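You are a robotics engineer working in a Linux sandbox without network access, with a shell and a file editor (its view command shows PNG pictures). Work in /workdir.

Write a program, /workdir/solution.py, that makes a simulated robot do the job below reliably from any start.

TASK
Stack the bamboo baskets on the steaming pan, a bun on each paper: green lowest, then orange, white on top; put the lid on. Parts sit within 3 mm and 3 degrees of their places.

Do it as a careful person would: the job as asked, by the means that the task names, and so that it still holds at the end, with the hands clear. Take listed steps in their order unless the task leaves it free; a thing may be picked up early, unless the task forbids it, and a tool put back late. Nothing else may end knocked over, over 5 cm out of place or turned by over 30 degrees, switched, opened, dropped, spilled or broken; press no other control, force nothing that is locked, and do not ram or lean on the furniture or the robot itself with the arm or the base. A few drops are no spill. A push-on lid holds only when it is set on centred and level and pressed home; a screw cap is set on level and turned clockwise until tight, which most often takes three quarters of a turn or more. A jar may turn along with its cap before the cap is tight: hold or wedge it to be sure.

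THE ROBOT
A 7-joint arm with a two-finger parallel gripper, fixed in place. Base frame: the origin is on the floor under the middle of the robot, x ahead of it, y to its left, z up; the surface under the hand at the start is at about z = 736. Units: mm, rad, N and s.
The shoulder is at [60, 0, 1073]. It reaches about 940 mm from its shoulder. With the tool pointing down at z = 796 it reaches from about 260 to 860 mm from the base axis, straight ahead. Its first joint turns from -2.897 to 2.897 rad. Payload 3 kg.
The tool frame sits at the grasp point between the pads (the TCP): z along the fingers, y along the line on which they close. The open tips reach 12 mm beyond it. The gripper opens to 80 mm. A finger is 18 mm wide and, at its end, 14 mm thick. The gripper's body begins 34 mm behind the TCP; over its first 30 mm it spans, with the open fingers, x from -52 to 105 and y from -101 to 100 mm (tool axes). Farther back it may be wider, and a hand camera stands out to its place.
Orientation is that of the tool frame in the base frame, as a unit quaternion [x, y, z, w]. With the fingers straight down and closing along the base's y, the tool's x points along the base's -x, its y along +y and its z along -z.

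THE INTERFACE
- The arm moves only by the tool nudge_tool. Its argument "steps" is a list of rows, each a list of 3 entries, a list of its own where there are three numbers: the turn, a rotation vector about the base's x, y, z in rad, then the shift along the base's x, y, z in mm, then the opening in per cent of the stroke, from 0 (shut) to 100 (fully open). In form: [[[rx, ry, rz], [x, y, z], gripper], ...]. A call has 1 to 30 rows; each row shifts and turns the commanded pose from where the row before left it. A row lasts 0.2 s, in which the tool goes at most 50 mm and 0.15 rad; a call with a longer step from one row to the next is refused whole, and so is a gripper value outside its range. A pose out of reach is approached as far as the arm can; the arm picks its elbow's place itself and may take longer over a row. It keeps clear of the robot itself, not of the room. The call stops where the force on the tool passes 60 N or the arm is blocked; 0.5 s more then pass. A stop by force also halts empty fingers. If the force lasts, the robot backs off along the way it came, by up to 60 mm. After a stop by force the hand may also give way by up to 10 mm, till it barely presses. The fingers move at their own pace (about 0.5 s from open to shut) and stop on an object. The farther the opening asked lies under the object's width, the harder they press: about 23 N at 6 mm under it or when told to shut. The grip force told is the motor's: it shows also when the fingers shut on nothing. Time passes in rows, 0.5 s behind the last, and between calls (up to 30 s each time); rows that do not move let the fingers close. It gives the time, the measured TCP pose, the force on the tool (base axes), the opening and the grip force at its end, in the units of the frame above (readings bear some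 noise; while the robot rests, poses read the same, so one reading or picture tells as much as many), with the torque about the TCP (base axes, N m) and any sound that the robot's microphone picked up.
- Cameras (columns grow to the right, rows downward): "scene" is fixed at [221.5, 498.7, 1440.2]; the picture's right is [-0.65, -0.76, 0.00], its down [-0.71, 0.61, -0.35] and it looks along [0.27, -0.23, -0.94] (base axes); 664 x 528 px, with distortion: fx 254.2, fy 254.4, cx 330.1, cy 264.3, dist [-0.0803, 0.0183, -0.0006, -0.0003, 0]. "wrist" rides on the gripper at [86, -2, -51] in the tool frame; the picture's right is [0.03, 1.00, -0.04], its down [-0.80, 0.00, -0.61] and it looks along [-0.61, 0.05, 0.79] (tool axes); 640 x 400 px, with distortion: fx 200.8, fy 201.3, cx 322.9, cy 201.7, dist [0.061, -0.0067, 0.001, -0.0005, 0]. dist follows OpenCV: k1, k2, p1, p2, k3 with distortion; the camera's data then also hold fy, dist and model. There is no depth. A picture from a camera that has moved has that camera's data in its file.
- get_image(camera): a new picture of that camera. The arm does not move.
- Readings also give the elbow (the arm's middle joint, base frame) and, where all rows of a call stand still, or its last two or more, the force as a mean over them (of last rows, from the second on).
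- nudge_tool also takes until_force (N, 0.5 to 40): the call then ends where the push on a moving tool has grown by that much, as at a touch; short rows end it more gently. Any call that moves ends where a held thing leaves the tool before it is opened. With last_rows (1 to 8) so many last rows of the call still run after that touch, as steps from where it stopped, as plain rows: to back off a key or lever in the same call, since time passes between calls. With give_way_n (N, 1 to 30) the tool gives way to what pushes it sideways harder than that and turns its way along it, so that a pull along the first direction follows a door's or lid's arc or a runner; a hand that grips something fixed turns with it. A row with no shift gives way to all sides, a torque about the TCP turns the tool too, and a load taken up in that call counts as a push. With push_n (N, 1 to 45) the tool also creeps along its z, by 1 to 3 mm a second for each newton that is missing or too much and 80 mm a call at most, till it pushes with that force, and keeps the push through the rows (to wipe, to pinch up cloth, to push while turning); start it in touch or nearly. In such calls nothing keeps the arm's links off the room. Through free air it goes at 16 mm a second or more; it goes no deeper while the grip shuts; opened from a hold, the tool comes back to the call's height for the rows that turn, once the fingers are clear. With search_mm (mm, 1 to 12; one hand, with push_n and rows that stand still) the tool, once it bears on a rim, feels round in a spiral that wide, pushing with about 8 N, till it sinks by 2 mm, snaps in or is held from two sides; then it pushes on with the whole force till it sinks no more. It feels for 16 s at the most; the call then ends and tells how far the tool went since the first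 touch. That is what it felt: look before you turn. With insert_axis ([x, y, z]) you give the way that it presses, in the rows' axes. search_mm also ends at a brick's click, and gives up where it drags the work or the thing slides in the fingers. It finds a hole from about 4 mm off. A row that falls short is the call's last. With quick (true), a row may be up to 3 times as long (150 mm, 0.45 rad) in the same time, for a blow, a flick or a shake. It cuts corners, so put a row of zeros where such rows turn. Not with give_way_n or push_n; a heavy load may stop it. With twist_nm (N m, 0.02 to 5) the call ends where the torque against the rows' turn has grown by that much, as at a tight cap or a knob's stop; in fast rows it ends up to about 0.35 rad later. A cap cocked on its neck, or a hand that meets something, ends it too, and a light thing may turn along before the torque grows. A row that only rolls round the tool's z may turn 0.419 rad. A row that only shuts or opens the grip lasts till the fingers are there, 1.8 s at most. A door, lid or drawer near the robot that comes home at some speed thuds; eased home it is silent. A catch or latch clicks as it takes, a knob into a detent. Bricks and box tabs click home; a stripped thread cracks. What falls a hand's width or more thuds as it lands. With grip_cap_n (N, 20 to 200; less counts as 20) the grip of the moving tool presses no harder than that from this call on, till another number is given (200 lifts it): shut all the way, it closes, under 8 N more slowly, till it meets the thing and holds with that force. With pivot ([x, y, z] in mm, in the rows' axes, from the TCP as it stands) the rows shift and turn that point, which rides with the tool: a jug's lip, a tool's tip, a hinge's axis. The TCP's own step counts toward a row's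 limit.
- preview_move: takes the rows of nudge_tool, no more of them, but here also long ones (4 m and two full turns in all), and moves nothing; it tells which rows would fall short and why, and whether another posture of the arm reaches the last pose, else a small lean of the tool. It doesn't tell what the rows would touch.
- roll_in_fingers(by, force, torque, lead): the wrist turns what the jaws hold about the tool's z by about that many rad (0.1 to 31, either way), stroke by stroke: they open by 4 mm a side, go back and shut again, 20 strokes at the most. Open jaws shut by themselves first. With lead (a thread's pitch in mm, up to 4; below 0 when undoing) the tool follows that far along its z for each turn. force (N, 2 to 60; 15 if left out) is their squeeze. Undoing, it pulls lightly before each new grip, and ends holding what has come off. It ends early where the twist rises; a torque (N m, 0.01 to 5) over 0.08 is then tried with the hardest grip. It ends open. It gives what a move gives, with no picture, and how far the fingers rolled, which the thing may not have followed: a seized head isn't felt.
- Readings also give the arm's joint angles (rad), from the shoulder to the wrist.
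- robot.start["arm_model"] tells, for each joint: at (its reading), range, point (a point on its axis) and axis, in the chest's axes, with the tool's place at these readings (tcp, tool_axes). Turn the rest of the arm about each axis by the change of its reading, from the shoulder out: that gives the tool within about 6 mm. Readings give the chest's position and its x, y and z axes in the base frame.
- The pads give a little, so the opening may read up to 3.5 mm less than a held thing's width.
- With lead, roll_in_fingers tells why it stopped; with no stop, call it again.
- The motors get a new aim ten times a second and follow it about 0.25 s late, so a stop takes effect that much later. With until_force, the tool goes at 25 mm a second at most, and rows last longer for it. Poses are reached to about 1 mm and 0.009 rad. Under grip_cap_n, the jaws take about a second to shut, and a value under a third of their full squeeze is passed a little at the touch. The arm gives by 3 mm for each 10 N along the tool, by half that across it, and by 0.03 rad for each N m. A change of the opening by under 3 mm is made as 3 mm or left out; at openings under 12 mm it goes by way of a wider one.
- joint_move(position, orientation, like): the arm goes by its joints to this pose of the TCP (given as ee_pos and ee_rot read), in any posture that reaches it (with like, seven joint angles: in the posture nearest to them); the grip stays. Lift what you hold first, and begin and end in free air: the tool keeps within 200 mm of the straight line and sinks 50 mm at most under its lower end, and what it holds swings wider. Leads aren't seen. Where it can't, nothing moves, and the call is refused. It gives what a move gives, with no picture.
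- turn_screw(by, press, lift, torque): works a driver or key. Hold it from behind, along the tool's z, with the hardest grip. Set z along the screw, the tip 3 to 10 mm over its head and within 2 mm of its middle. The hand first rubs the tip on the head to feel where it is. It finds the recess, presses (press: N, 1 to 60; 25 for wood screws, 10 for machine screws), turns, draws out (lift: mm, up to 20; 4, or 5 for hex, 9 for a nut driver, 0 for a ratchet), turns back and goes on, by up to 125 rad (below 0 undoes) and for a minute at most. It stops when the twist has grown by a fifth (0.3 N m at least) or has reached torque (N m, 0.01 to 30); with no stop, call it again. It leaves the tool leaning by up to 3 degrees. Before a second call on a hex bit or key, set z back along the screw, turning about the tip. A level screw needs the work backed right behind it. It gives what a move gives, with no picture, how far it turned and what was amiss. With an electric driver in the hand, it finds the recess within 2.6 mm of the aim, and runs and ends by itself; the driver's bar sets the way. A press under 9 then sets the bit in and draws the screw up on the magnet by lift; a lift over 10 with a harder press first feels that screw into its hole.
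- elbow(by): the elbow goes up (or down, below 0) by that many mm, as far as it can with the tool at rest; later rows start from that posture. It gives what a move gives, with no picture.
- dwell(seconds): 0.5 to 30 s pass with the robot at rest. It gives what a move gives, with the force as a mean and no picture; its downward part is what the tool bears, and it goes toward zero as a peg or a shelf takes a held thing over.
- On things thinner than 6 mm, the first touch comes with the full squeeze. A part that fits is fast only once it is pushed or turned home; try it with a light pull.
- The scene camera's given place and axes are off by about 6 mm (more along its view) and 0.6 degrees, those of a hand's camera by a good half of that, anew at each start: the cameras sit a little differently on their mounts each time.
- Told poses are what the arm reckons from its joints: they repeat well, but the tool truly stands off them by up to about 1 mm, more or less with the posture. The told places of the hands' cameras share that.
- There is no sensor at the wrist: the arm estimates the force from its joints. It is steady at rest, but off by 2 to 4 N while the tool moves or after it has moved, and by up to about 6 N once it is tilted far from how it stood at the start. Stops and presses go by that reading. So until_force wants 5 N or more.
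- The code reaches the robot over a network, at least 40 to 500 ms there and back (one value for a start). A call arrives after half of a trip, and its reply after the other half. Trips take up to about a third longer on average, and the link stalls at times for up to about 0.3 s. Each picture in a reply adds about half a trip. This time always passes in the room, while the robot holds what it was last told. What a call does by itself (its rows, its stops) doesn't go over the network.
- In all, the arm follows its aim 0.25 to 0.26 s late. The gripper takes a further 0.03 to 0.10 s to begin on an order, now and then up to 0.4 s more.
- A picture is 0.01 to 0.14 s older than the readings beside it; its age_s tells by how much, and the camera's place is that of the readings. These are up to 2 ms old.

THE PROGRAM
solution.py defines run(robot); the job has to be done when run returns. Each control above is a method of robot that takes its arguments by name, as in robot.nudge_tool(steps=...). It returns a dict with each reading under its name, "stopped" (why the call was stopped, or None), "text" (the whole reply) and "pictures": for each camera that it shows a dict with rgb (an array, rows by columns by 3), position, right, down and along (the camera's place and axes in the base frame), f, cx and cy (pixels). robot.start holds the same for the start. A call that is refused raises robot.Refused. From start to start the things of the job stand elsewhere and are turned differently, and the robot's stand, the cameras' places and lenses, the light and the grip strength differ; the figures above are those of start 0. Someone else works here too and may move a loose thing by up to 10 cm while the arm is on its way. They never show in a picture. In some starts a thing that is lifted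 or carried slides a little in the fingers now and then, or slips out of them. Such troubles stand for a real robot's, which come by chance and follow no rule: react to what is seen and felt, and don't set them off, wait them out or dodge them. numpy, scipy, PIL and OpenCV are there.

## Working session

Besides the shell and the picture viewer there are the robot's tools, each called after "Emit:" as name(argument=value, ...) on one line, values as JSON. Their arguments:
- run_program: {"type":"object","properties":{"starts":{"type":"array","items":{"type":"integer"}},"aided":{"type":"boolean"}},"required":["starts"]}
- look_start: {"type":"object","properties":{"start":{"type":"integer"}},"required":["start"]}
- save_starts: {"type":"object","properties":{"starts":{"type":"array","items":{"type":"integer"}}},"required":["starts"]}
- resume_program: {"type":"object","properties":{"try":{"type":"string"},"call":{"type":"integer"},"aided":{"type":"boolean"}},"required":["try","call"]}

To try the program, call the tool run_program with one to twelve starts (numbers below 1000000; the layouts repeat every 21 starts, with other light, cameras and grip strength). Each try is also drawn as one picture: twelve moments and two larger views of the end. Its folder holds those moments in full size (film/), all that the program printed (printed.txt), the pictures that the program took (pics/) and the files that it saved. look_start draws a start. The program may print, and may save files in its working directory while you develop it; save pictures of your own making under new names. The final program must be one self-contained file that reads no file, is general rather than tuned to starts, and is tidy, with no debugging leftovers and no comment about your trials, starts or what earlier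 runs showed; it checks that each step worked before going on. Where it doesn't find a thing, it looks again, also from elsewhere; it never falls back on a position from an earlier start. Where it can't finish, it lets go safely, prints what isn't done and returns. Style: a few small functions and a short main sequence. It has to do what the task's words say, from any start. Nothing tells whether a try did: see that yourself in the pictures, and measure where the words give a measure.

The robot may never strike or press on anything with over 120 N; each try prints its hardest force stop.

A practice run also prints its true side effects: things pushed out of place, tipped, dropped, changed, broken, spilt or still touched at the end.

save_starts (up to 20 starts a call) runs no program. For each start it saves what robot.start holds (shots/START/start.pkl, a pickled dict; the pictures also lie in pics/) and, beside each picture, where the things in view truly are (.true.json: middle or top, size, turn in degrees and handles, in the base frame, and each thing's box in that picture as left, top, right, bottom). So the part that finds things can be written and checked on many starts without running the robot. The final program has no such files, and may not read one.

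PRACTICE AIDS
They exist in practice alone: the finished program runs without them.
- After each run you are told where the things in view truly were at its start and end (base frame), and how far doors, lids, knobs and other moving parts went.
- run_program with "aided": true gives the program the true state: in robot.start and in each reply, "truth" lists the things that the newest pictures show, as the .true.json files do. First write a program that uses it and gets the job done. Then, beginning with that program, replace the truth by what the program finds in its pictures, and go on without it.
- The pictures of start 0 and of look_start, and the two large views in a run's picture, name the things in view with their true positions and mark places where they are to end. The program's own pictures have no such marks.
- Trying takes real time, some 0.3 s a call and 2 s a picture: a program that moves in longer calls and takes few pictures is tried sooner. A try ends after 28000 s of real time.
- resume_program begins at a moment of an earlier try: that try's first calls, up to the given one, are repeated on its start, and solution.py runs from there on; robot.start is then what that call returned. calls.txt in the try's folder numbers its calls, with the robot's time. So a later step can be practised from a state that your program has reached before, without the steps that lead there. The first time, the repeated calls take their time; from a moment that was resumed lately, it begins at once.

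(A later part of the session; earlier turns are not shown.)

View /workdir/dev/g0.png

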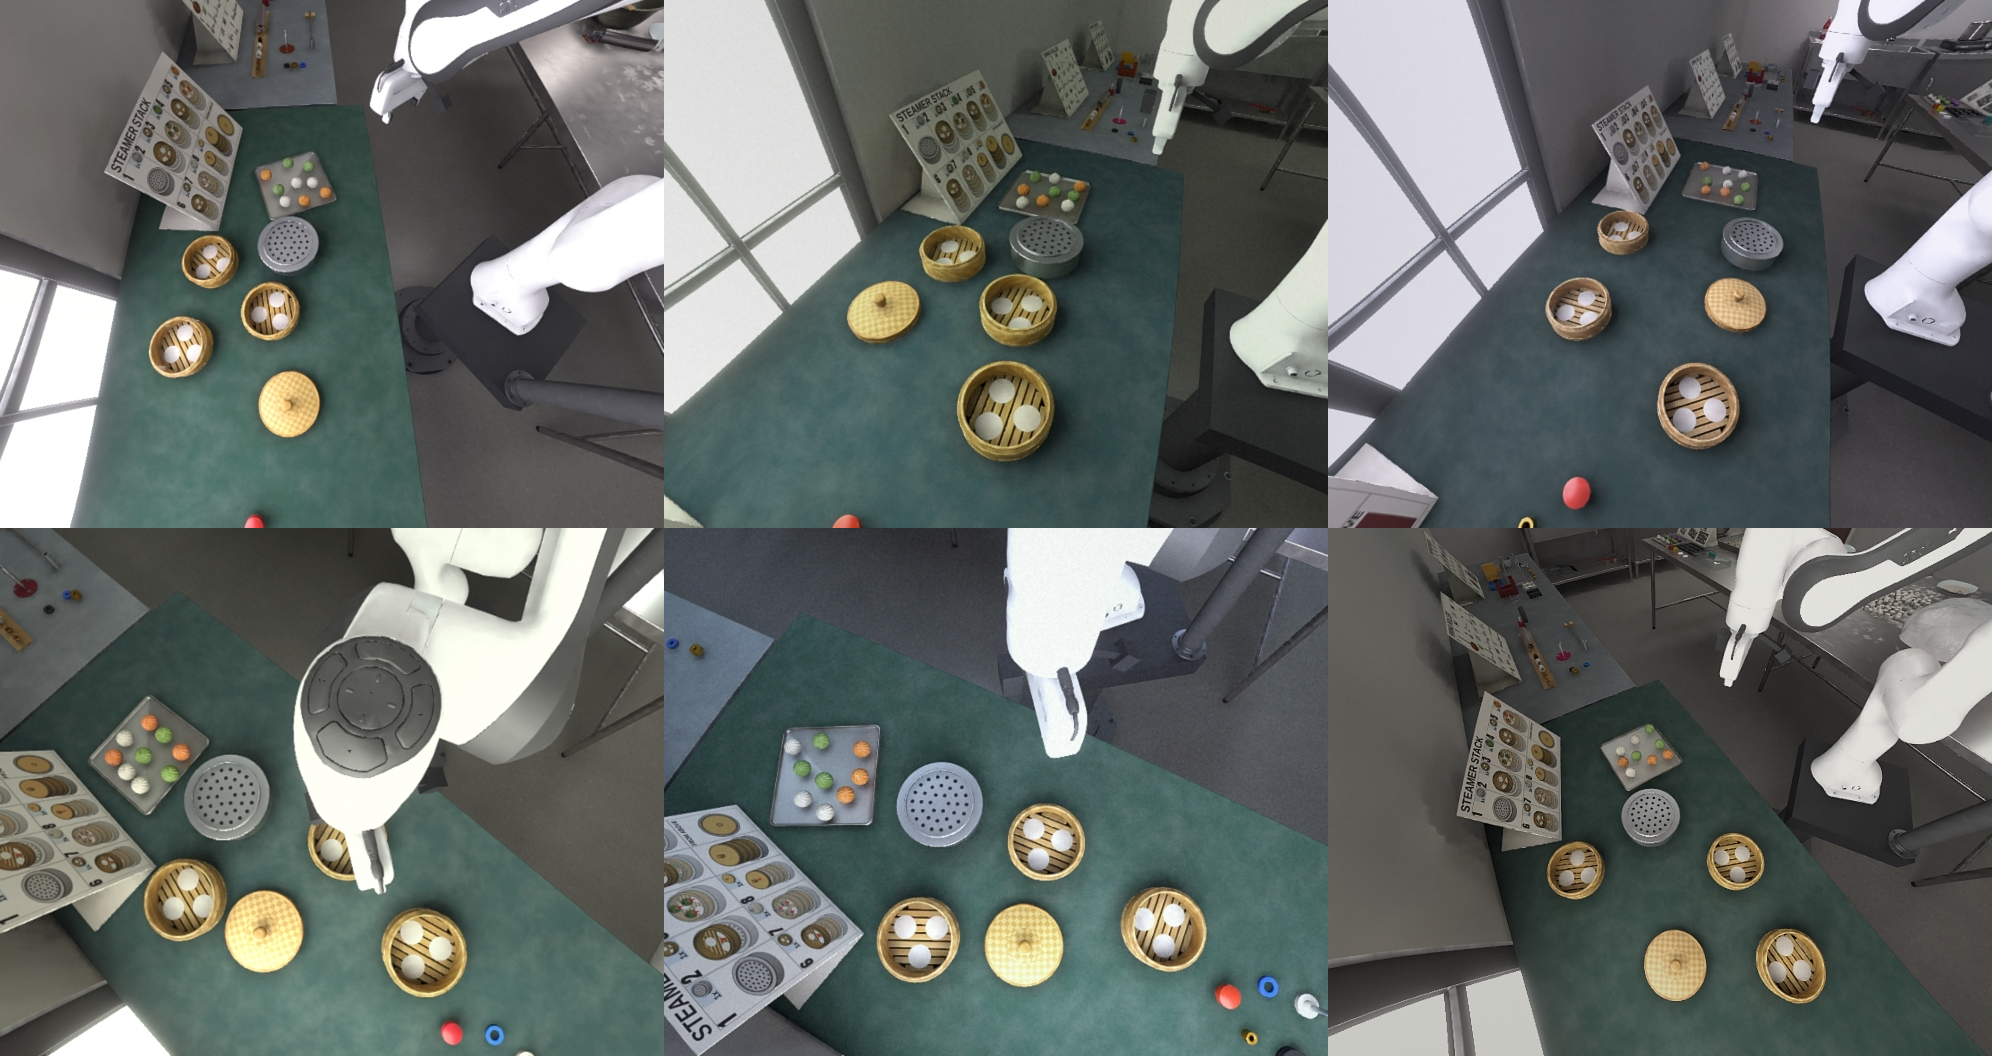

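View /workdir/dev/g1.png

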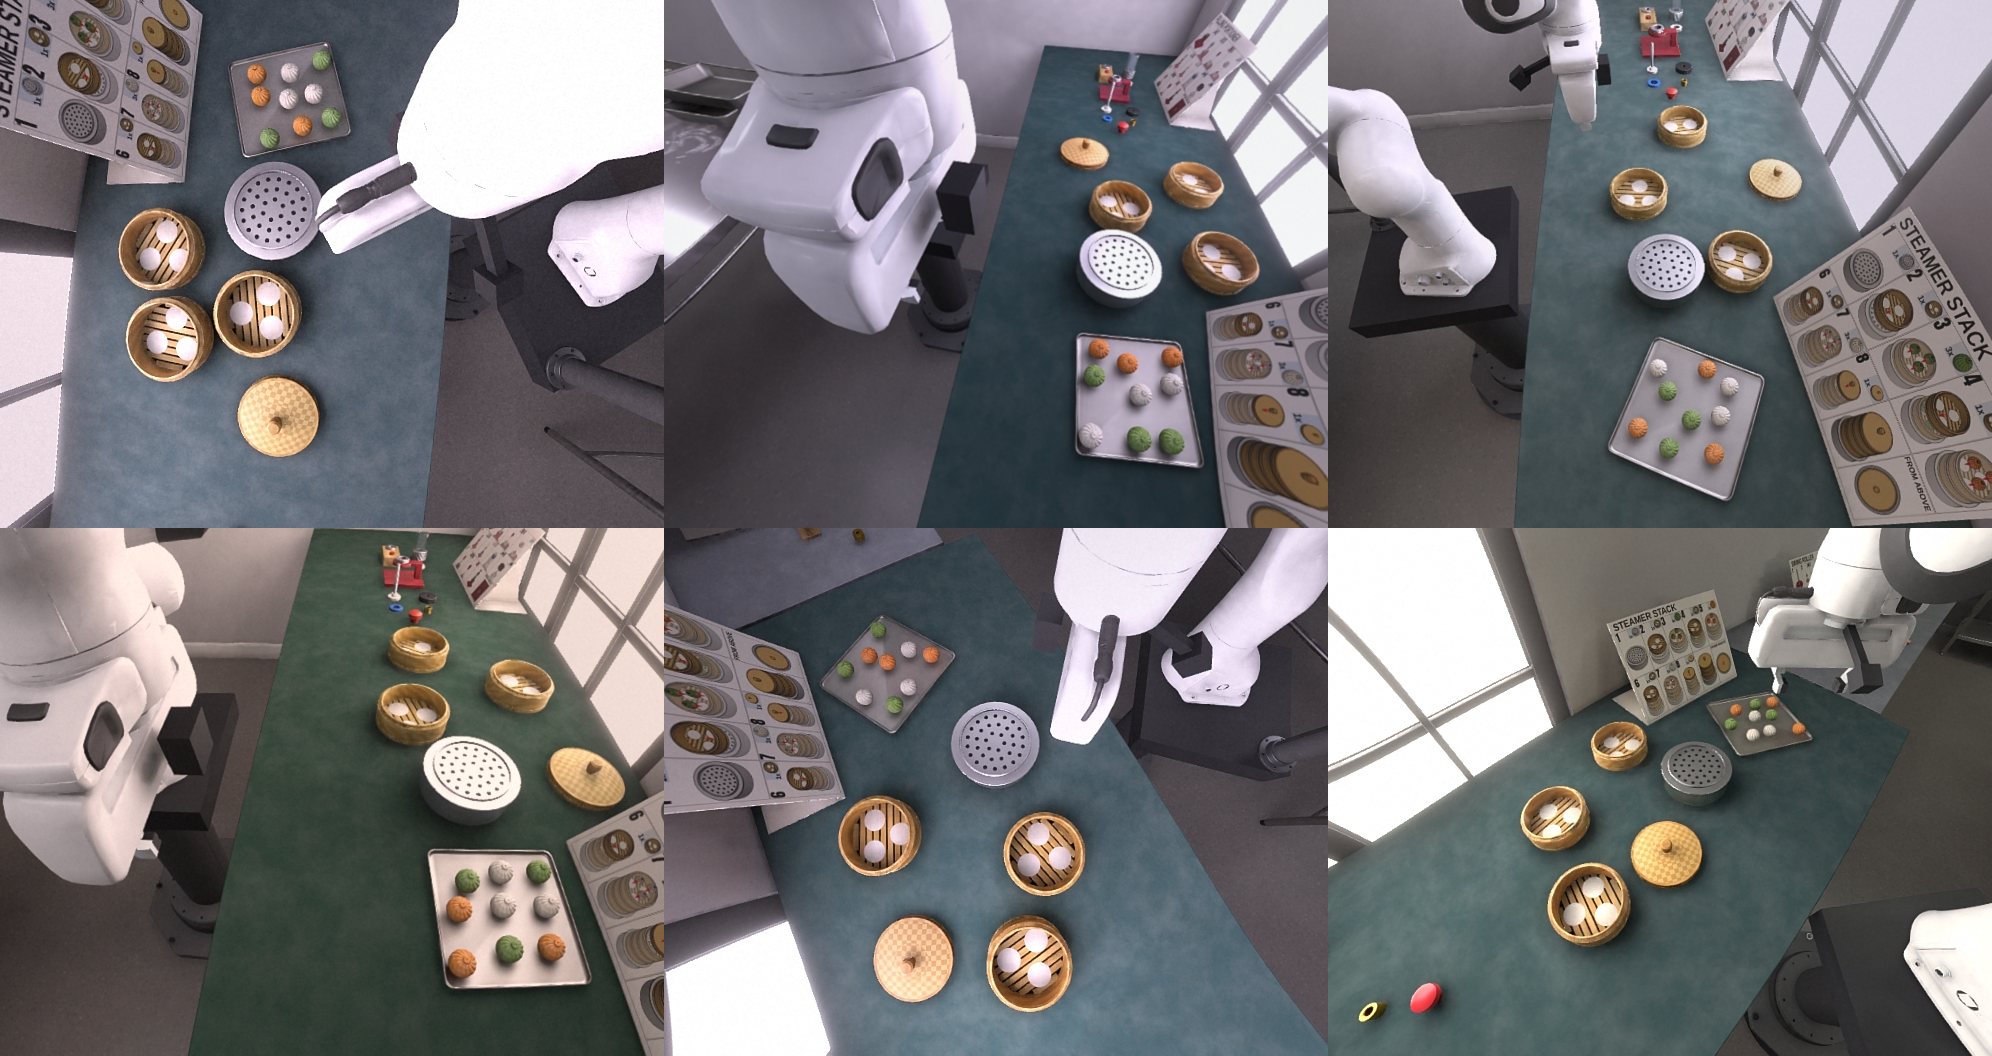

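View /workdir/dev/g2.png

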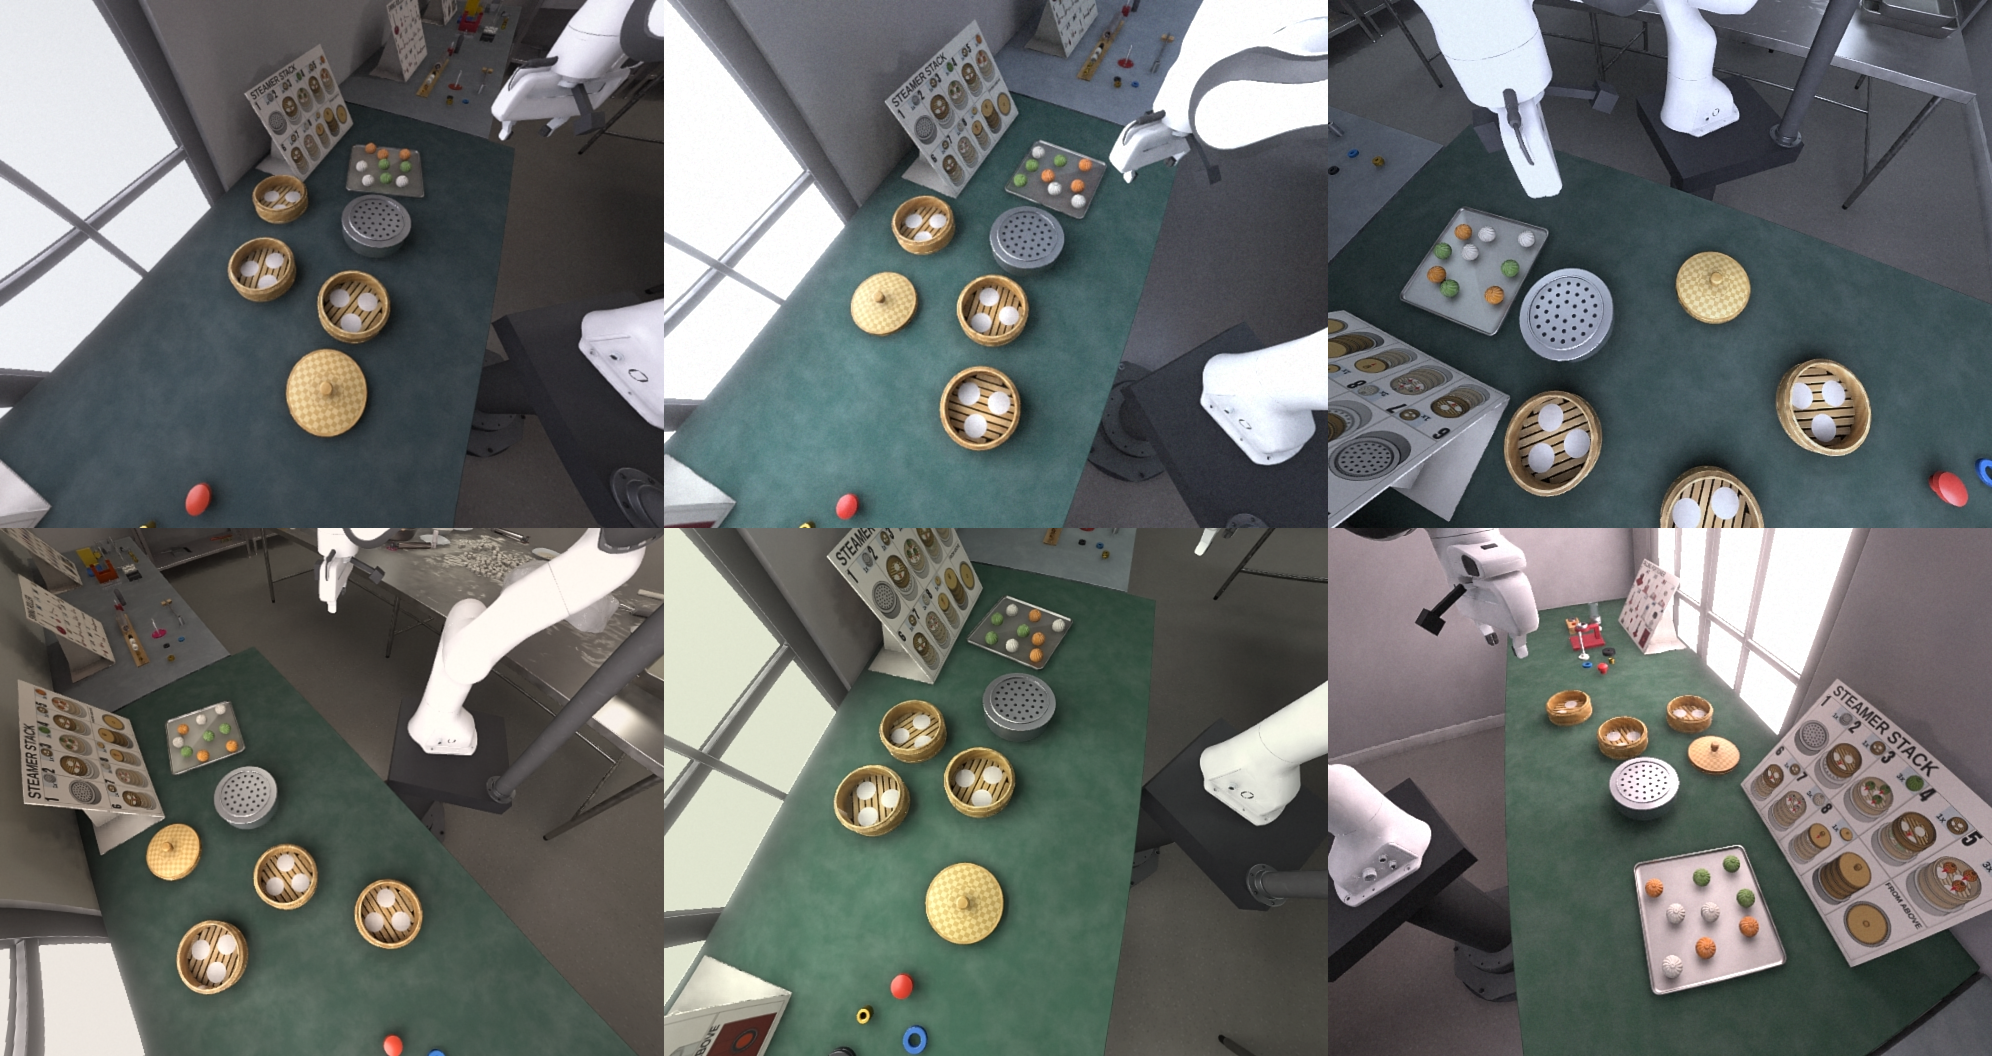

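View /workdir/dev/g3.png

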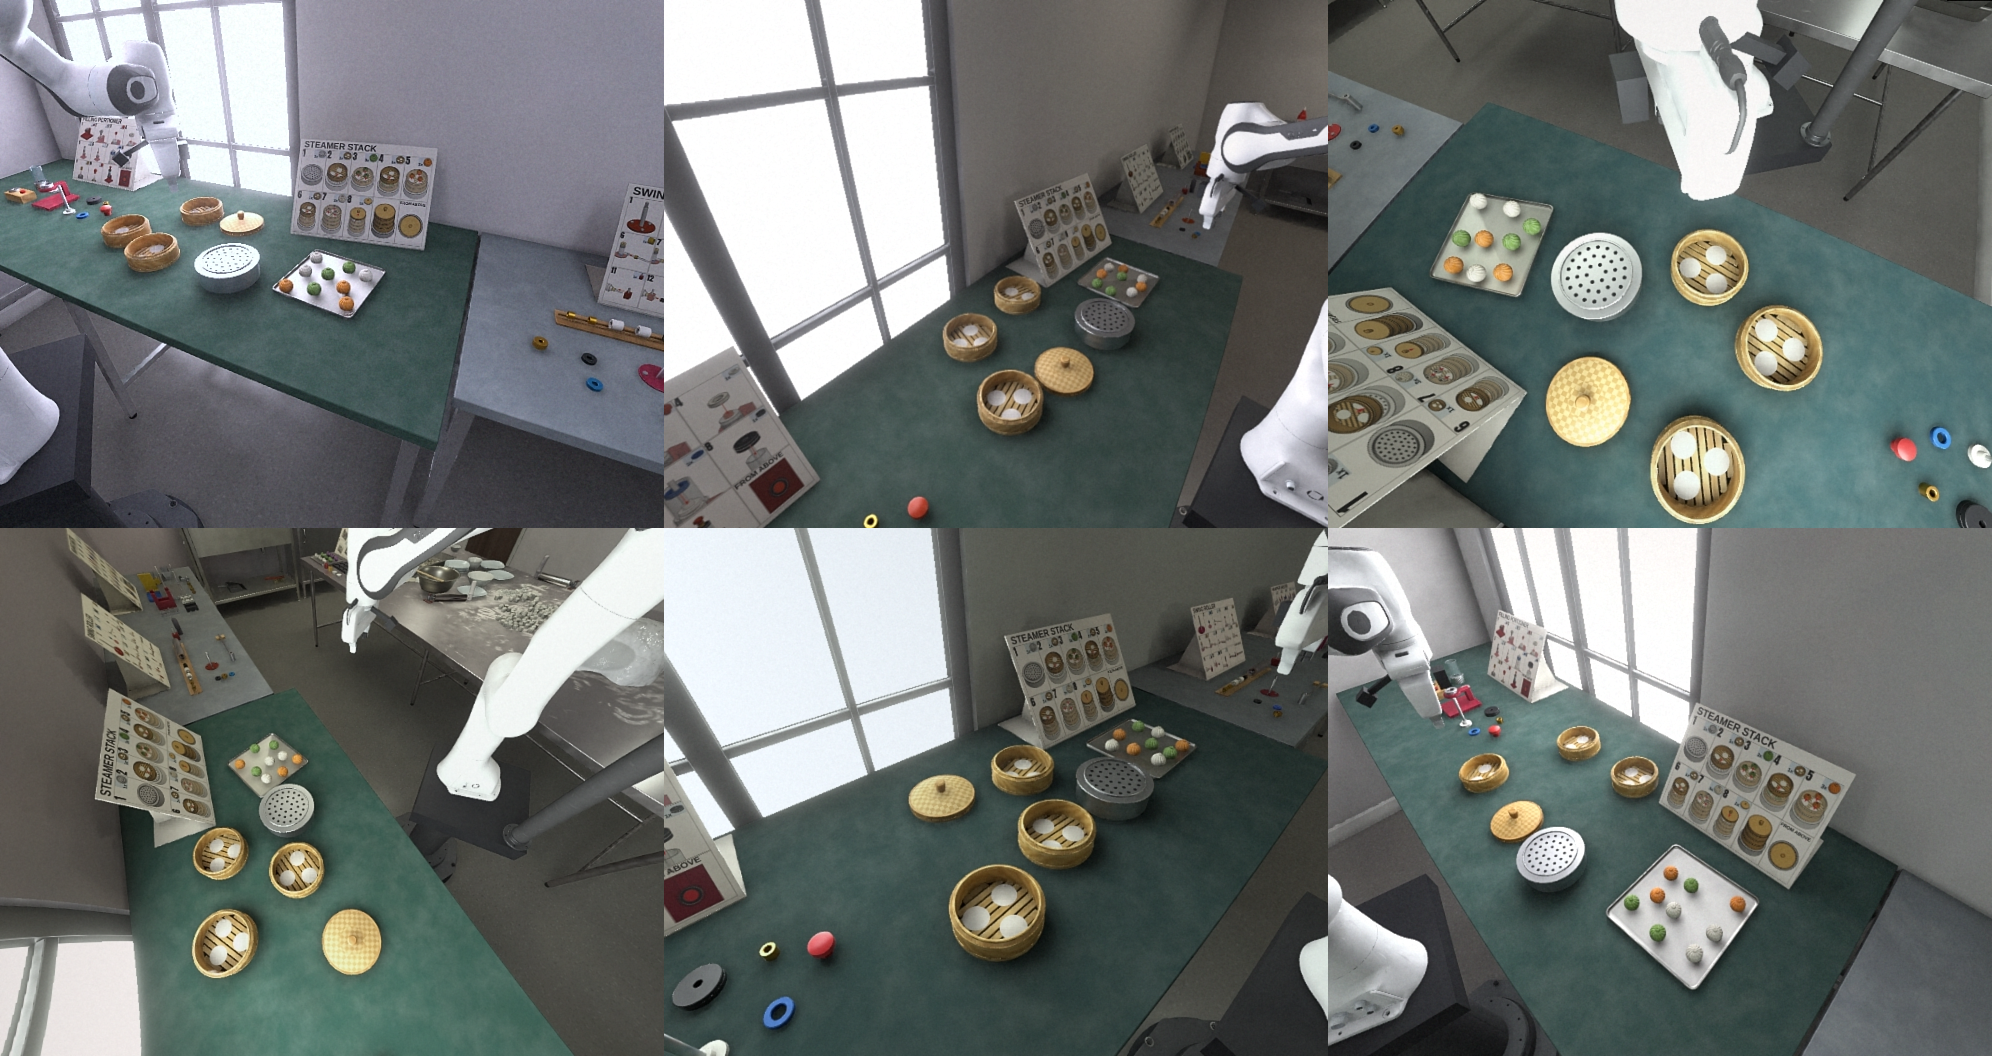

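```bash
cd /workdir; cat > dev/b.py <<'E'
import pickle, json, numpy as np, cv2
from scipy.spatial.transform import Rotation as Rot
np.set_printoptions(precision=3,suppress=True,linewidth=200)
for i in range(40):
    s=pickle.load(open(f'shots/{i}/start.pkl','rb'))
    t=json.load(open(f'shots/{i}/pics/000_scene.true.json'))['things']
    R=Rot.from_quat(s['ee_rot']).as_matrix(); w=s['pictures']['wrist']
    b=np.array([x['centre'] for x in t if 'frozen' in x['name']])
    d=np.linalg.norm(b[:,None]-b[None],axis=2)+1e3*np.eye(len(b))
    print(i,s['ee_rot'],R.T@(w['position']-s['ee_pos']),R.T@w['along'],w['f'],w['rgb'].shape[:2],t[0]['foot_top_z'],'mind %.0f'%d.min(),'maxr bun %.0f'%np.hypot(b[:,0]-60,b[:,1]).max(), 'other %.0f'%max(np.hypot(x['centre'][0]-60,x['centre'][1]) for x in t if 'basket' in x['name']))
E
python3 dev/b.py
cat > solution.py <<'E'
import numpy as np, pickle, cv2
from scipy.spatial.transform import Rotation as Rot
DOWN=Rot.from_quat([0,1,0,0])
def ori(yaw,tilt=0):
    return Rot.from_euler('z',yaw)*Rot.from_euler('y',tilt)*DOWN
class Arm:
    def __init__(s,robot):
        s.r=robot; s.p=np.array(robot.start['ee_pos'],float); s.R=Rot.from_quat(robot.start['ee_rot']); s.g=100; s.log=[]
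    def go(s,p,R,g=None,**k):
        if g is not None: s.g=g
        d=np.array(p)-s.p; w=(R*s.R.inv()).as_rotvec()
        n=int(max(np.linalg.norm(d)/45,np.linalg.norm(w)/.14))+1
        rows=[[list(w/n),list(d/n),s.g]]*n
        for i in range(0,n,30):
            s.last=s.r.nudge_tool(steps=rows[i:i+30],**k)
        s.p=np.array(p,float); s.R=R
        print(p,s.last['text'], list(s.last.keys()), list(s.last['pictures'].keys()))
    def pic(s,name):
        r=s.r.get_image(camera='wrist'); 
        if not s.log: print(r['text'], list(r.keys()))
        s.log.append((name,r,s.last))
def run(robot):
    a=Arm(robot); T=robot.start['truth']
    print(type(T))
    if isinstance(T,dict): T=T['things']
    f=lambda n:[np.array(t['centre']) for t in T if n in t['name']]
    pan=f('pan')[0]; b=f('bamboo')[0]; lid=f('lid')[0]; tray=np.mean(f('frozen'),0)
    def view(name,c,yaw,tilt,dist):
        R=ori(yaw,tilt); al=R.apply([-.4,0,.917]); p=c-al*dist-R.apply([86,0,-51])
        a.go(p,R); a.pic(name)
    az=lambda c:np.arctan2(c[1],c[0]-60)
    view('tray',tray,az(tray),0,300)
    view('tray2',tray,az(tray),0.3,190)
    a.go([730,350,980],ori(az(tray)+.2,-.5)); a.pic('leaf')
    view('pan',pan+[0,0,30],az(pan),0,170)
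    view('pan2',pan+[0,0,30],az(pan),-.6,200)
    view('b',b+[0,0,25],az(b),0,170)
    view('b2',b+[0,0,25],az(b),0,115)
    view('b3',b+[0,0,25],az(b),-.7,200)
    view('lid',lid+[0,0,25],az(lid),0,140)
    view('lid2',lid+[0,0,25],az(lid),-.7,200)
    pickle.dump(a.log,open('log.pkl','wb'))
E
```

```text
0 [0.0, 1.0, 0.0, 0.0] [ 86.8  -2.1 -52.8] [-0.605  0.047  0.795] 200.8 (400, 640) [736.0, 798.0] mind 51 maxr bun 784 other 880
1 [0.0, 1.0, 0.0, 0.0] [ 86.6  -0.2 -53.9] [-0.526  0.035  0.85 ] 194.6 (400, 640) [731.0, 796.0] mind 57 maxr bun 770 other 792
2 [-0.001, 1.0, -0.001, 0.0] [ 90.692   4.078 -51.908] [-0.519  0.02   0.855] 211.9 (400, 640) [742.0, 802.0] mind 50 maxr bun 733 other 782
3 [0.002, 1.0, 0.0, 0.0] [ 91.506   1.434 -52.8  ] [-0.539 -0.045  0.841] 193.2 (400, 640) [747.0, 816.0] mind 53 maxr bun 824 other 826
4 [0.0, 1.0, 0.0, 0.0] [ 93.6   2.9 -53.8] [-0.617 -0.037  0.786] 204.4 (400, 640) [743.0, 806.0] mind 49 maxr bun 830 other 882
5 [-0.001, 1.0, 0.0, 0.0] [ 85.497   1.571 -50.3  ] [-0.632  0.038  0.774] 209.2 (400, 640) [732.0, 793.0] mind 49 maxr bun 714 other 856
6 [-0.001, 1.0, 0.0, 0.0] [ 86.494   2.973 -54.3  ] [-0.63  -0.03   0.776] 215.0 (400, 640) [734.0, 801.0] mind 54 maxr bun 766 other 867
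7 [0.0, 1.0, 0.0, -0.001] [ 93.308  -2.3   -53.913] [-0.629  0.029  0.777] 216.5 (400, 640) [742.0, 811.0] mind 55 maxr bun 775 other 795
8 [0.002, 1.0, 0.001, 0.0] [ 89.693  -1.855 -52.003] [-0.611 -0.045  0.79 ] 181.1 (400, 640) [735.0, 795.0] mind 47 maxr bun 673 other 802
9 [0.001, 1.0, 0.0, 0.001] [ 86.285  -4.573 -53.073] [-0.576  0.018  0.817] 179.1 (400, 640) [742.0, 806.0] mind 50 maxr bun 750 other 846
10 [0.0, 1.0, 0.0, 0.0] [ 88.5  -4.7 -52.3] [-0.538  0.013  0.843] 212.4 (400, 640) [744.0, 808.0] mind 52 maxr bun 831 other 883
11 [0.001, 1.0, 0.001, 0.0] [ 91.109   4.427 -54.491] [-0.551 -0.025  0.834] 171.4 (400, 640) [734.0, 793.0] mind 51 maxr bun 725 other 805
12 [-0.001, 1.0, 0.0, 0.0] [ 94.906  -2.81  -52.8  ] [-0.506  0.055  0.861] 212.3 (400, 640) [738.0, 803.0] mind 50 maxr bun 821 other 876
13 [0.0, 1.0, 0.0, 0.0] [ 83.4  -3.9 -49.1] [-0.586 -0.03   0.81 ] 167.0 (400, 640) [734.0, 801.0] mind 52 maxr bun 801 other 834
14 [0.0, 1.0, 0.001, -0.001] [ 92.605   1.405 -52.512] [-0.572 -0.011  0.82 ] 202.6 (400, 640) [738.0, 799.0] mind 50 maxr bun 731 other 887
15 [-0.001, 1.0, 0.001, -0.001] [ 89.605  -2.121 -49.925] [-0.552 -0.067  0.831] 190.8 (400, 640) [744.0, 805.0] mind 52 maxr bun 798 other 853
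16 [0.0, 1.0, 0.0, 0.0] [ 92.5  -2.2 -51.4] [-0.555 -0.031  0.831] 215.2 (400, 640) [746.0, 811.0] mind 54 maxr bun 764 other 864
17 [0.0, 1.0, 0.0, 0.001] [ 92.893   6.8   -53.686] [-0.589  0.064  0.806] 183.2 (400, 640) [731.0, 791.0] mind 53 maxr bun 781 other 839
18 [0.0, 1.0, 0.001, 0.0] [ 89.5     5.998 -49.088] [-0.514 -0.065  0.855] 241.7 (400, 640) [732.0, 794.0] mind 56 maxr bun 778 other 843
19 [0.002, 1.0, 0.001, 0.0] [ 90.013   3.247 -53.693] [-0.545 -0.069  0.836] 185.0 (400, 640) [742.0, 805.0] mind 49 maxr bun 756 other 779
20 [0.0, 1.0, 0.0, 0.0] [ 89.8  -4.5 -54.8] [-0.57   0.047  0.821] 198.7 (400, 640) [746.0, 812.0] mind 55 maxr bun 812 other 888
21 [0.0, 1.0, 0.0, 0.0] [ 89.6   1.3 -50.3] [-0.607 -0.02   0.795] 209.7 (400, 640) [736.0, 798.0] mind 51 maxr bun 783 other 879
22 [0.0, 1.0, 0.0, 0.0] [ 92.3   0.8 -55.1] [-0.619 -0.034  0.785] 262.3 (400, 640) [731.0, 796.0] mind 57 maxr bun 770 other 792
23 [-0.001, 1.0, 0.0, 0.0] [ 96.699   0.493 -55.6  ] [-0.517  0.028  0.856] 168.3 (400, 640) [742.0, 802.0] mind 50 maxr bun 733 other 782
24 [0.0, 1.0, 0.0, 0.0] [ 88.3  -1.3 -52.5] [-0.555 -0.009  0.832] 248.5 (400, 640) [747.0, 816.0] mind 53 maxr bun 824 other 826
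25 [-0.004, 1.0, -0.001, 0.0] [ 87.52   -2.207 -53.295] [-0.538  0.047  0.842] 244.4 (400, 640) [743.0, 806.0] mind 49 maxr bun 830 other 882
26 [0.0, 1.0, 0.0, -0.001] [ 89.004   2.7   -52.022] [-0.612 -0.035  0.79 ] 239.6 (400, 640) [732.0, 793.0] mind 48 maxr bun 715 other 856
27 [0.0, 1.0, 0.0, 0.0] [ 88.6   3.7 -53. ] [-0.608  0.011  0.794] 196.2 (400, 640) [734.0, 801.0] mind 53 maxr bun 766 other 867
28 [0.0, 1.0, 0.0, 0.0] [ 89.2   4.5 -54.2] [-0.53  -0.     0.848] 161.8 (400, 640) [742.0, 811.0] mind 55 maxr bun 775 other 795
29 [0.001, 1.0, 0.001, 0.0] [ 85.094  -3.271 -49.406] [-0.491 -0.049  0.87 ] 185.3 (400, 640) [735.0, 795.0] mind 47 maxr bun 673 other 802
30 [0.0, 1.0, 0.0, 0.0] [ 91.7  -1.7 -50.6] [-0.587  0.069  0.807] 179.4 (400, 640) [742.0, 806.0] mind 50 maxr bun 750 other 846
31 [0.0, 1.0, 0.0, 0.0] [ 89.5   4.3 -52.3] [-0.499 -0.005  0.866] 202.7 (400, 640) [744.0, 808.0] mind 52 maxr bun 831 other 883
32 [0.0, 1.0, 0.0, 0.0] [ 84.7  -0.6 -49.9] [-0.592  0.07   0.803] 194.4 (400, 640) [734.0, 793.0] mind 51 maxr bun 725 other 805
33 [0.001, 1.0, 0.0, -0.002] [ 95.818  -0.291 -54.317] [-0.572 -0.053  0.819] 192.9 (400, 640) [738.0, 803.0] mind 50 maxr bun 821 other 876
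34 [-0.001, 1.0, 0.001, 0.001] [ 89.009  -5.42  -51.289] [-0.493 -0.066  0.867] 203.4 (400, 640) [734.0, 801.0] mind 52 maxr bun 801 other 834
35 [0.001, 1.0, 0.0, -0.001] [ 88.005  -2.976 -55.424] [-0.538 -0.018  0.843] 215.8 (400, 640) [738.0, 799.0] mind 49 maxr bun 731 other 888
36 [-0.001, 1.0, 0.0, 0.001] [ 87.787   3.676 -52.776] [-0.554 -0.043  0.832] 201.6 (400, 640) [744.0, 805.0] mind 52 maxr bun 798 other 853
37 [0.001, 1.0, 0.0, 0.0] [ 91.001   0.318 -52.9  ] [-0.539 -0.052  0.841] 196.3 (400, 640) [746.0, 811.0] mind 54 maxr bun 764 other 864
38 [0.002, 1.0, 0.002, 0.001] [ 95.57   -4.761 -55.61 ] [-0.541 -0.068  0.838] 236.7 (400, 640) [731.0, 791.0] mind 53 maxr bun 781 other 839
39 [0.0, 1.0, 0.0, 0.001] [ 86.192   3.2   -53.972] [-0.572 -0.013  0.82 ] 209.1 (400, 640) [732.0, 794.0] mind 56 maxr bun 778 other 843
```

Emit:
run_program(starts=[0], aided=true)

```text
start 0: the program ran to its end; ended at 23 s after 20 calls; force stops 0; side effects: none; picture: runs/003_start0/film.png
truly, at the start (base frame, mm): steaming pan middle [523.0, 388.0, 767.0], turned 53.0 degrees; small bamboo basket middle [409.0, 536.0, 760.0], turned -28.0 degrees; frozen green bun middle [782.0, 202.0, 755.0], turned -146.0 degrees; frozen green bun middle [724.0, 158.0, 755.0], turned 35.0 degrees; frozen green bun middle [714.0, 291.0, 755.0], turned -96.0 degrees; small bamboo basket middle [484.0, 771.0, 760.0], turned -6.0 degrees; frozen orange bun middle [627.0, 253.0, 755.0], turned 129.0 degrees; frozen orange bun middle [608.0, 182.0, 755.0], turned 16.0 degrees; frozen orange bun middle [789.0, 288.0, 755.0], turned -51.0 degrees; small bamboo basket middle [637.0, 587.0, 760.0], turned 10.0 degrees; frozen white bun middle [697.0, 230.0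, 755.0], turned 20.0 degrees; frozen white bun middle [665.0, 190.0, 755.0], turned 66.0 degrees; frozen white bun middle [664.0, 301.0, 755.0], turned -109.0 degrees; woven basket lid middle [203.0, 636.0, 763.0], turned -23.0 degrees; soup bun tray middle [705.0, 237.0, 741.0], turned -20.0 degrees
truly, at the end (base frame, mm): steaming pan middle [523.0, 388.0, 767.0], turned 53.0 degrees; small bamboo basket middle [409.0, 536.0, 760.0], turned -28.0 degrees; frozen green bun middle [782.0, 202.0, 755.0], turned -146.0 degrees; frozen green bun middle [724.0, 158.0, 755.0], turned 35.0 degrees; frozen green bun middle [714.0, 291.0, 755.0], turned -96.0 degrees; small bamboo basket middle [484.0, 771.0, 760.0], turned -6.0 degrees; frozen orange bun middle [627.0, 253.0, 755.0], turned 129.0 degrees; frozen orange bun middle [608.0, 182.0, 755.0], turned 16.0 degrees; frozen orange bun middle [789.0, 288.0, 755.0], turned -51.0 degrees; small bamboo basket middle [637.0, 587.0, 760.0], turned 10.0 degrees; frozen white bun middle [697.0, 230.0, 755.0], turned 20.0 degrees; frozen white bun middle [665.0, 190.0, 755.0], turned 66.0 degrees; frozen white bun middle [664.0, 301.0, 755.0], turned -109.0 degrees; woven basket lid middle [203.0, 636.0, 763.0], turned -23.0 degrees; red piston grip middle [54.0, 845.0, 753.0], turned -36.0 degrees; blue piston ring middle [-40.0, 852.0, 740.0]
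9, 200.9, 1260.9]
joints allow a turn about the tool's z of: [2.443, -4.189]
chest position: [-0.1, -0.0, 1073.0]
chest axes: [[1.0, 0.0, 0.0], [0.0, 1.0, 0.0], [0.0, 0.0, 1.0]] ['stopped', 'text', 't', 'ee_pos', 'ee_rot', 'wrist_force', 'wrist_torque', 'width', 'gripper_force', 'joint angles', 'elbow', "joints allow a turn about the tool's z of", 'chest position', 'chest axes', 'truth', 'pictures'] []
[364.96330621 468.36771384 890.13041172] t: 18.4
ee_pos: [365.8, 467.5, 890.3]
ee_rot: [-0.45, 0.825, 0.163, 0.302]
wrist_force: [-0.1, -0.9, 1.0]
wrist_torque: [0.07, 0.02, 0.11]
width: 80.0
gripper_force: 0.1
joint angles: [1.288, 0.361, -0.367, 2.539, -0.297, -0.461, 0.307]
elbow: [139.9, 168.0, 1341.0]
joints allow a turn about the tool's z of: [2.967, -4.538]
chest position: [-0.1, -0.0, 1073.0]
chest axes: [[1.0, 0.0, 0.0], [0.0, 1.0, 0.0], [0.0, 0.0, 1.0]] ['stopped', 'text', 't', 'ee_pos', 'ee_rot', 'wrist_force', 'wrist_torque', 'width', 'gripper_force', 'joint angles', 'elbow', "joints allow a turn about the tool's z of", 'chest position', 'chest axes', 'truth', 'pictures'] []
[209.58098545 665.26927793 865.38      ] t: 20.9
ee_pos: [210.1, 664.0, 865.9]
ee_rot: [-0.625, 0.78, -0.001, 0.001]
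wrist_force: [0.3, -1.4, -1.6]
wrist_torque: [0.17, 0.07, -0.04]
width: 80.0
gripper_force: 0.0
joint angles: [1.115, 0.668, 0.271, 1.67, -0.227, 0.834, 0.133]
elbow: [154.0, 242.0, 1272.0]
joints allow a turn about the tool's z of: [2.443, -4.189]
chest position: [-0.1, -0.0, 1073.0]
chest axes: [[1.0, 0.0, 0.0], [0.0, 1.0, -0.0001], [0.0, 0.0001, 1.0]] ['stopped', 'text', 't', 'ee_pos', 'ee_rot', 'wrist_force', 'wrist_torque', 'width', 'gripper_force', 'joint angles', 'elbow', "joints allow a turn about the tool's z of", 'chest position', 'chest axes', 'truth', 'pictures'] []
[185.29597144 557.26040447 893.13041172] t: 23.0
ee_pos: [185.9, 555.7, 893.7]
ee_rot: [-0.586, 0.734, 0.214, 0.269]
wrist_force: [-1.3, -0.4, -2.1]
wrist_torque: [0.26, 0.01, 0.06]
width: 80.0
gripper_force: 0.0
joint angles: [1.66, 0.374, -0.391, 2.503, -0.339, -0.442, 0.358]
elbow: [74.9, 187.9, 1339.1]
joints allow a turn about the tool's z of: [3.142, -4.712]
chest position: [-0.2, -0.0, 1073.0]
chest axes: [[1.0, 0.0, 0.0], [0.0, 1.0, 0.0], [0.0, 0.0, 1.0]] ['stopped', 'text', 't', 'ee_pos', 'ee_rot', 'wrist_force', 'wrist_torque', 'width', 'gripper_force', 'joint angles', 'elbow', "joints allow a turn about the tool's z of", 'chest position', 'chest axes', 'truth', 'pictures'] []
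```

```bash
cd /workdir; ls runs/003_start0 runs/003_start0/*/; head -c 1500 runs/003_start0/printed.txt; cat runs/003_start0/calls.txt | cut -c1-200 | head -5; python3 - <<'E'
import pickle,cv2,numpy as np
L=pickle.load(open('runs/003_start0/log.pkl','rb'))
ims=[r['pictures']['wrist']['rgb'][:,:,::-1] for n,r,l in L]
ims=[cv2.resize(i,None,fx=1.5,fy=1.5,interpolation=cv2.INTER_CUBIC) for i in ims]
cv2.imwrite('dev/v1.png',np.vstack([np.hstack(ims[i:i+2]) for i in (0,2)]))
cv2.imwrite('dev/v2.png',np.vstack([np.hstack(ims[i:i+2]) for i in (4,6,8)]))
print(L[5][1]['truth'])
E
```

```text
runs/003_start0:
calls.txt
film
film.png
log.pkl
pics
printed.txt
solution.py

runs/003_start0/film/:
00_0s.png
01_0s.png
02_5s.png
03_5s.png
04_10s.png
05_10s.png
06_16s.png
07_16s.png
08_23s.png
09_23s.png
10_23s.png
11_23s.png

runs/003_start0/pics/:
000_scene.json
000_scene.png
000_wrist.json
000_wrist.png
002_wrist.json
002_wrist.png
005_wrist.json
005_wrist.png
007_wrist.json
007_wrist.png
010_wrist.json
010_wrist.png
012_wrist.json
012_wrist.png
014_wrist.json
014_wrist.png
017_wrist.json
017_wrist.png
019_wrist.json
019_wrist.png
021_wrist.json
021_wrist.png
024_wrist.json
024_wrist.png
<class 'list'>
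[664.73407819 221.10259927 979.1       ] t: 2.6
ee_pos: [665.0, 219.9, 979.3]
ee_rot: [-0.174, 0.985, 0.0, -0.001]
wrist_force: [0.2, -1.3, -0.6]
wrist_torque: [0.21, 0.17, 0.02]
width: 80.0
gripper_force: 0.1
joint angles: [0.199, 0.382, 0.166, 1.798, -0.075, 0.972, 0.047]
elbow: [247.1, 52.1, 1335.9]
joints allow a turn about the tool's z of: [2.094, -4.189]
chest position: [-0.1, -0.0, 1073.0]
chest axes: [[1.0, 0.0, 0.0], [0.0, 1.0, 0.0], [0.0, 0.0, 1.0]] ['stopped', 'text', 't', 'ee_pos', 'ee_rot', 'wrist_force', 'wrist_torque', 'width', 'gripper_force', 'joint angles', 'elbow', "joints allow a turn about the tool's z of", 'chest position', 'chest axes', 'truth', 'pictures'] []
taken ['stopped', 'text', 'taken', 'truth', 'pictures']
[739.84170518 248.56341577 869.77091349] t: 5.2
ee_pos: [740.3, 248.3, 870.7]
ee_rot: [-0.172, 0.974, -0.023, -0.147]
wrist_force: [1.4, -0.8, -2.5]
wrist_torque: [0.19, 0.36, -0.05]
width: 80.0
gripper_force: 0.0
joint angles: [0.281, 1.044, 0.133, 0.913, -0.106, 1.489, 0.038]
elbow: [358.9, 97.0, 1161.2]
joints allow a turn about the tool's z of: [2.094, -3.84]
chest position: [-0.0, -0.0, 1073.0]
chest axes: [[1.0, 0.0, -0.0001], [0.0, 1.0, 0.0], [0.0001, 0.0, 1.0]] ['stopped', 'text', 't', 'ee_pos', 'ee_rot', 'wrist_force', 'wrist_torque', 'width', 'gripper_force', 'joint angles', 'elbow', "joints allow a turn about the tool's z of", 'chest position', 'chest axes', 'truth', 'pictures'] []
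[730, 350, 980] t: 7.4
ee_pos: [7301 2.6 s nudge_tool
2 2.8 s get_image
3 5.2 s nudge_tool
4 5.4 s get_image
5 7.4 s nudge_tool
[{'name': 'steaming pan', 'centre': [523.0, 388.0, 767.0], 'size': [168.0, 168.0, 63.0], 'yaw': 53.0, 'tilt': 0, 'foot_top_z': [736.0, 798.0]}, {'name': 'small bamboo basket', 'centre': [409.0, 536.0, 760.0], 'size': [147.0, 147.0, 49.0], 'yaw': -28.0, 'tilt': 0, 'foot_top_z': [736.0, 785.0]}, {'name': 'frozen green bun', 'centre': [782.0, 202.0, 755.0], 'size': [36.0, 36.0, 30.0], 'yaw': -146.0, 'tilt': 0, 'foot_top_z': [740.0, 769.0]}, {'name': 'frozen green bun', 'centre': [724.0, 158.0, 755.0], 'size': [36.0, 36.0, 30.0], 'yaw': 35.0, 'tilt': 0, 'foot_top_z': [740.0, 769.0]}, {'name': 'frozen green bun', 'centre': [714.0, 291.0, 755.0], 'size': [36.0, 36.0, 30.0], 'yaw': -96.0, 'tilt': 0, 'foot_top_z': [740.0, 769.0]}, {'name': 'small bamboo basket', 'centre': [484.0, 771.0, 760.0], 'size': [147.0, 147.0, 49.0], 'yaw': -6.0, 'tilt': 0, 'foot_top_z': [736.0, 785.0]}, {'name': 'frozen orange bun', 'centre': [627.0, 253.0, 755.0], 'size': [36.0, 36.0, 30.0], 'yaw': 129.0, 'tilt': 0, 'foot_top_z': [740.0, 769.0]}, {'name': 'frozen orange bun', 'centre': [608.0, 182.0, 755.0], 'size': [36.0, 36.0, 30.0], 'yaw': 16.0, 'tilt': 0, 'foot_top_z': [740.0, 769.0]}, {'name': 'frozen orange bun', 'centre': [789.0, 288.0, 755.0], 'size': [36.0, 36.0, 30.0], 'yaw': -51.0, 'tilt': 0, 'foot_top_z': [740.0, 769.0]}, {'name': 'small bamboo basket', 'centre': [637.0, 587.0, 760.0], 'size': [147.0, 147.0, 49.0], 'yaw': 10.0, 'tilt': 0, 'foot_top_z': [736.0, 785.0]}, {'name': 'frozen white bun', 'centre': [697.0, 230.0, 755.0], 'size': [36.0, 36.0, 30.0], 'yaw': 20.0, 'tilt': 0, 'foot_top_z': [740.0, 769.0]}, {'name': 'frozen white bun', 'centre': [665.0, 190.0, 755.0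], 'size': [36.0, 36.0, 30.0], 'yaw': 66.0, 'tilt': 0, 'foot_top_z': [740.0, 769.0]}, {'name': 'frozen white bun', 'centre': [664.0, 301.0, 755.0], 'size': [36.0, 36.0, 30.0], 'yaw': -109.0, 'tilt': 0, 'foot_top_z': [740.0, 769.0]}, {'name': 'woven basket lid', 'centre': [203.0, 636.0, 763.0], 'size': [147.0, 147.0, 54.0], 'yaw': -23.0, 'tilt': 0, 'foot_top_z': [736.0, 789.0]}]
```

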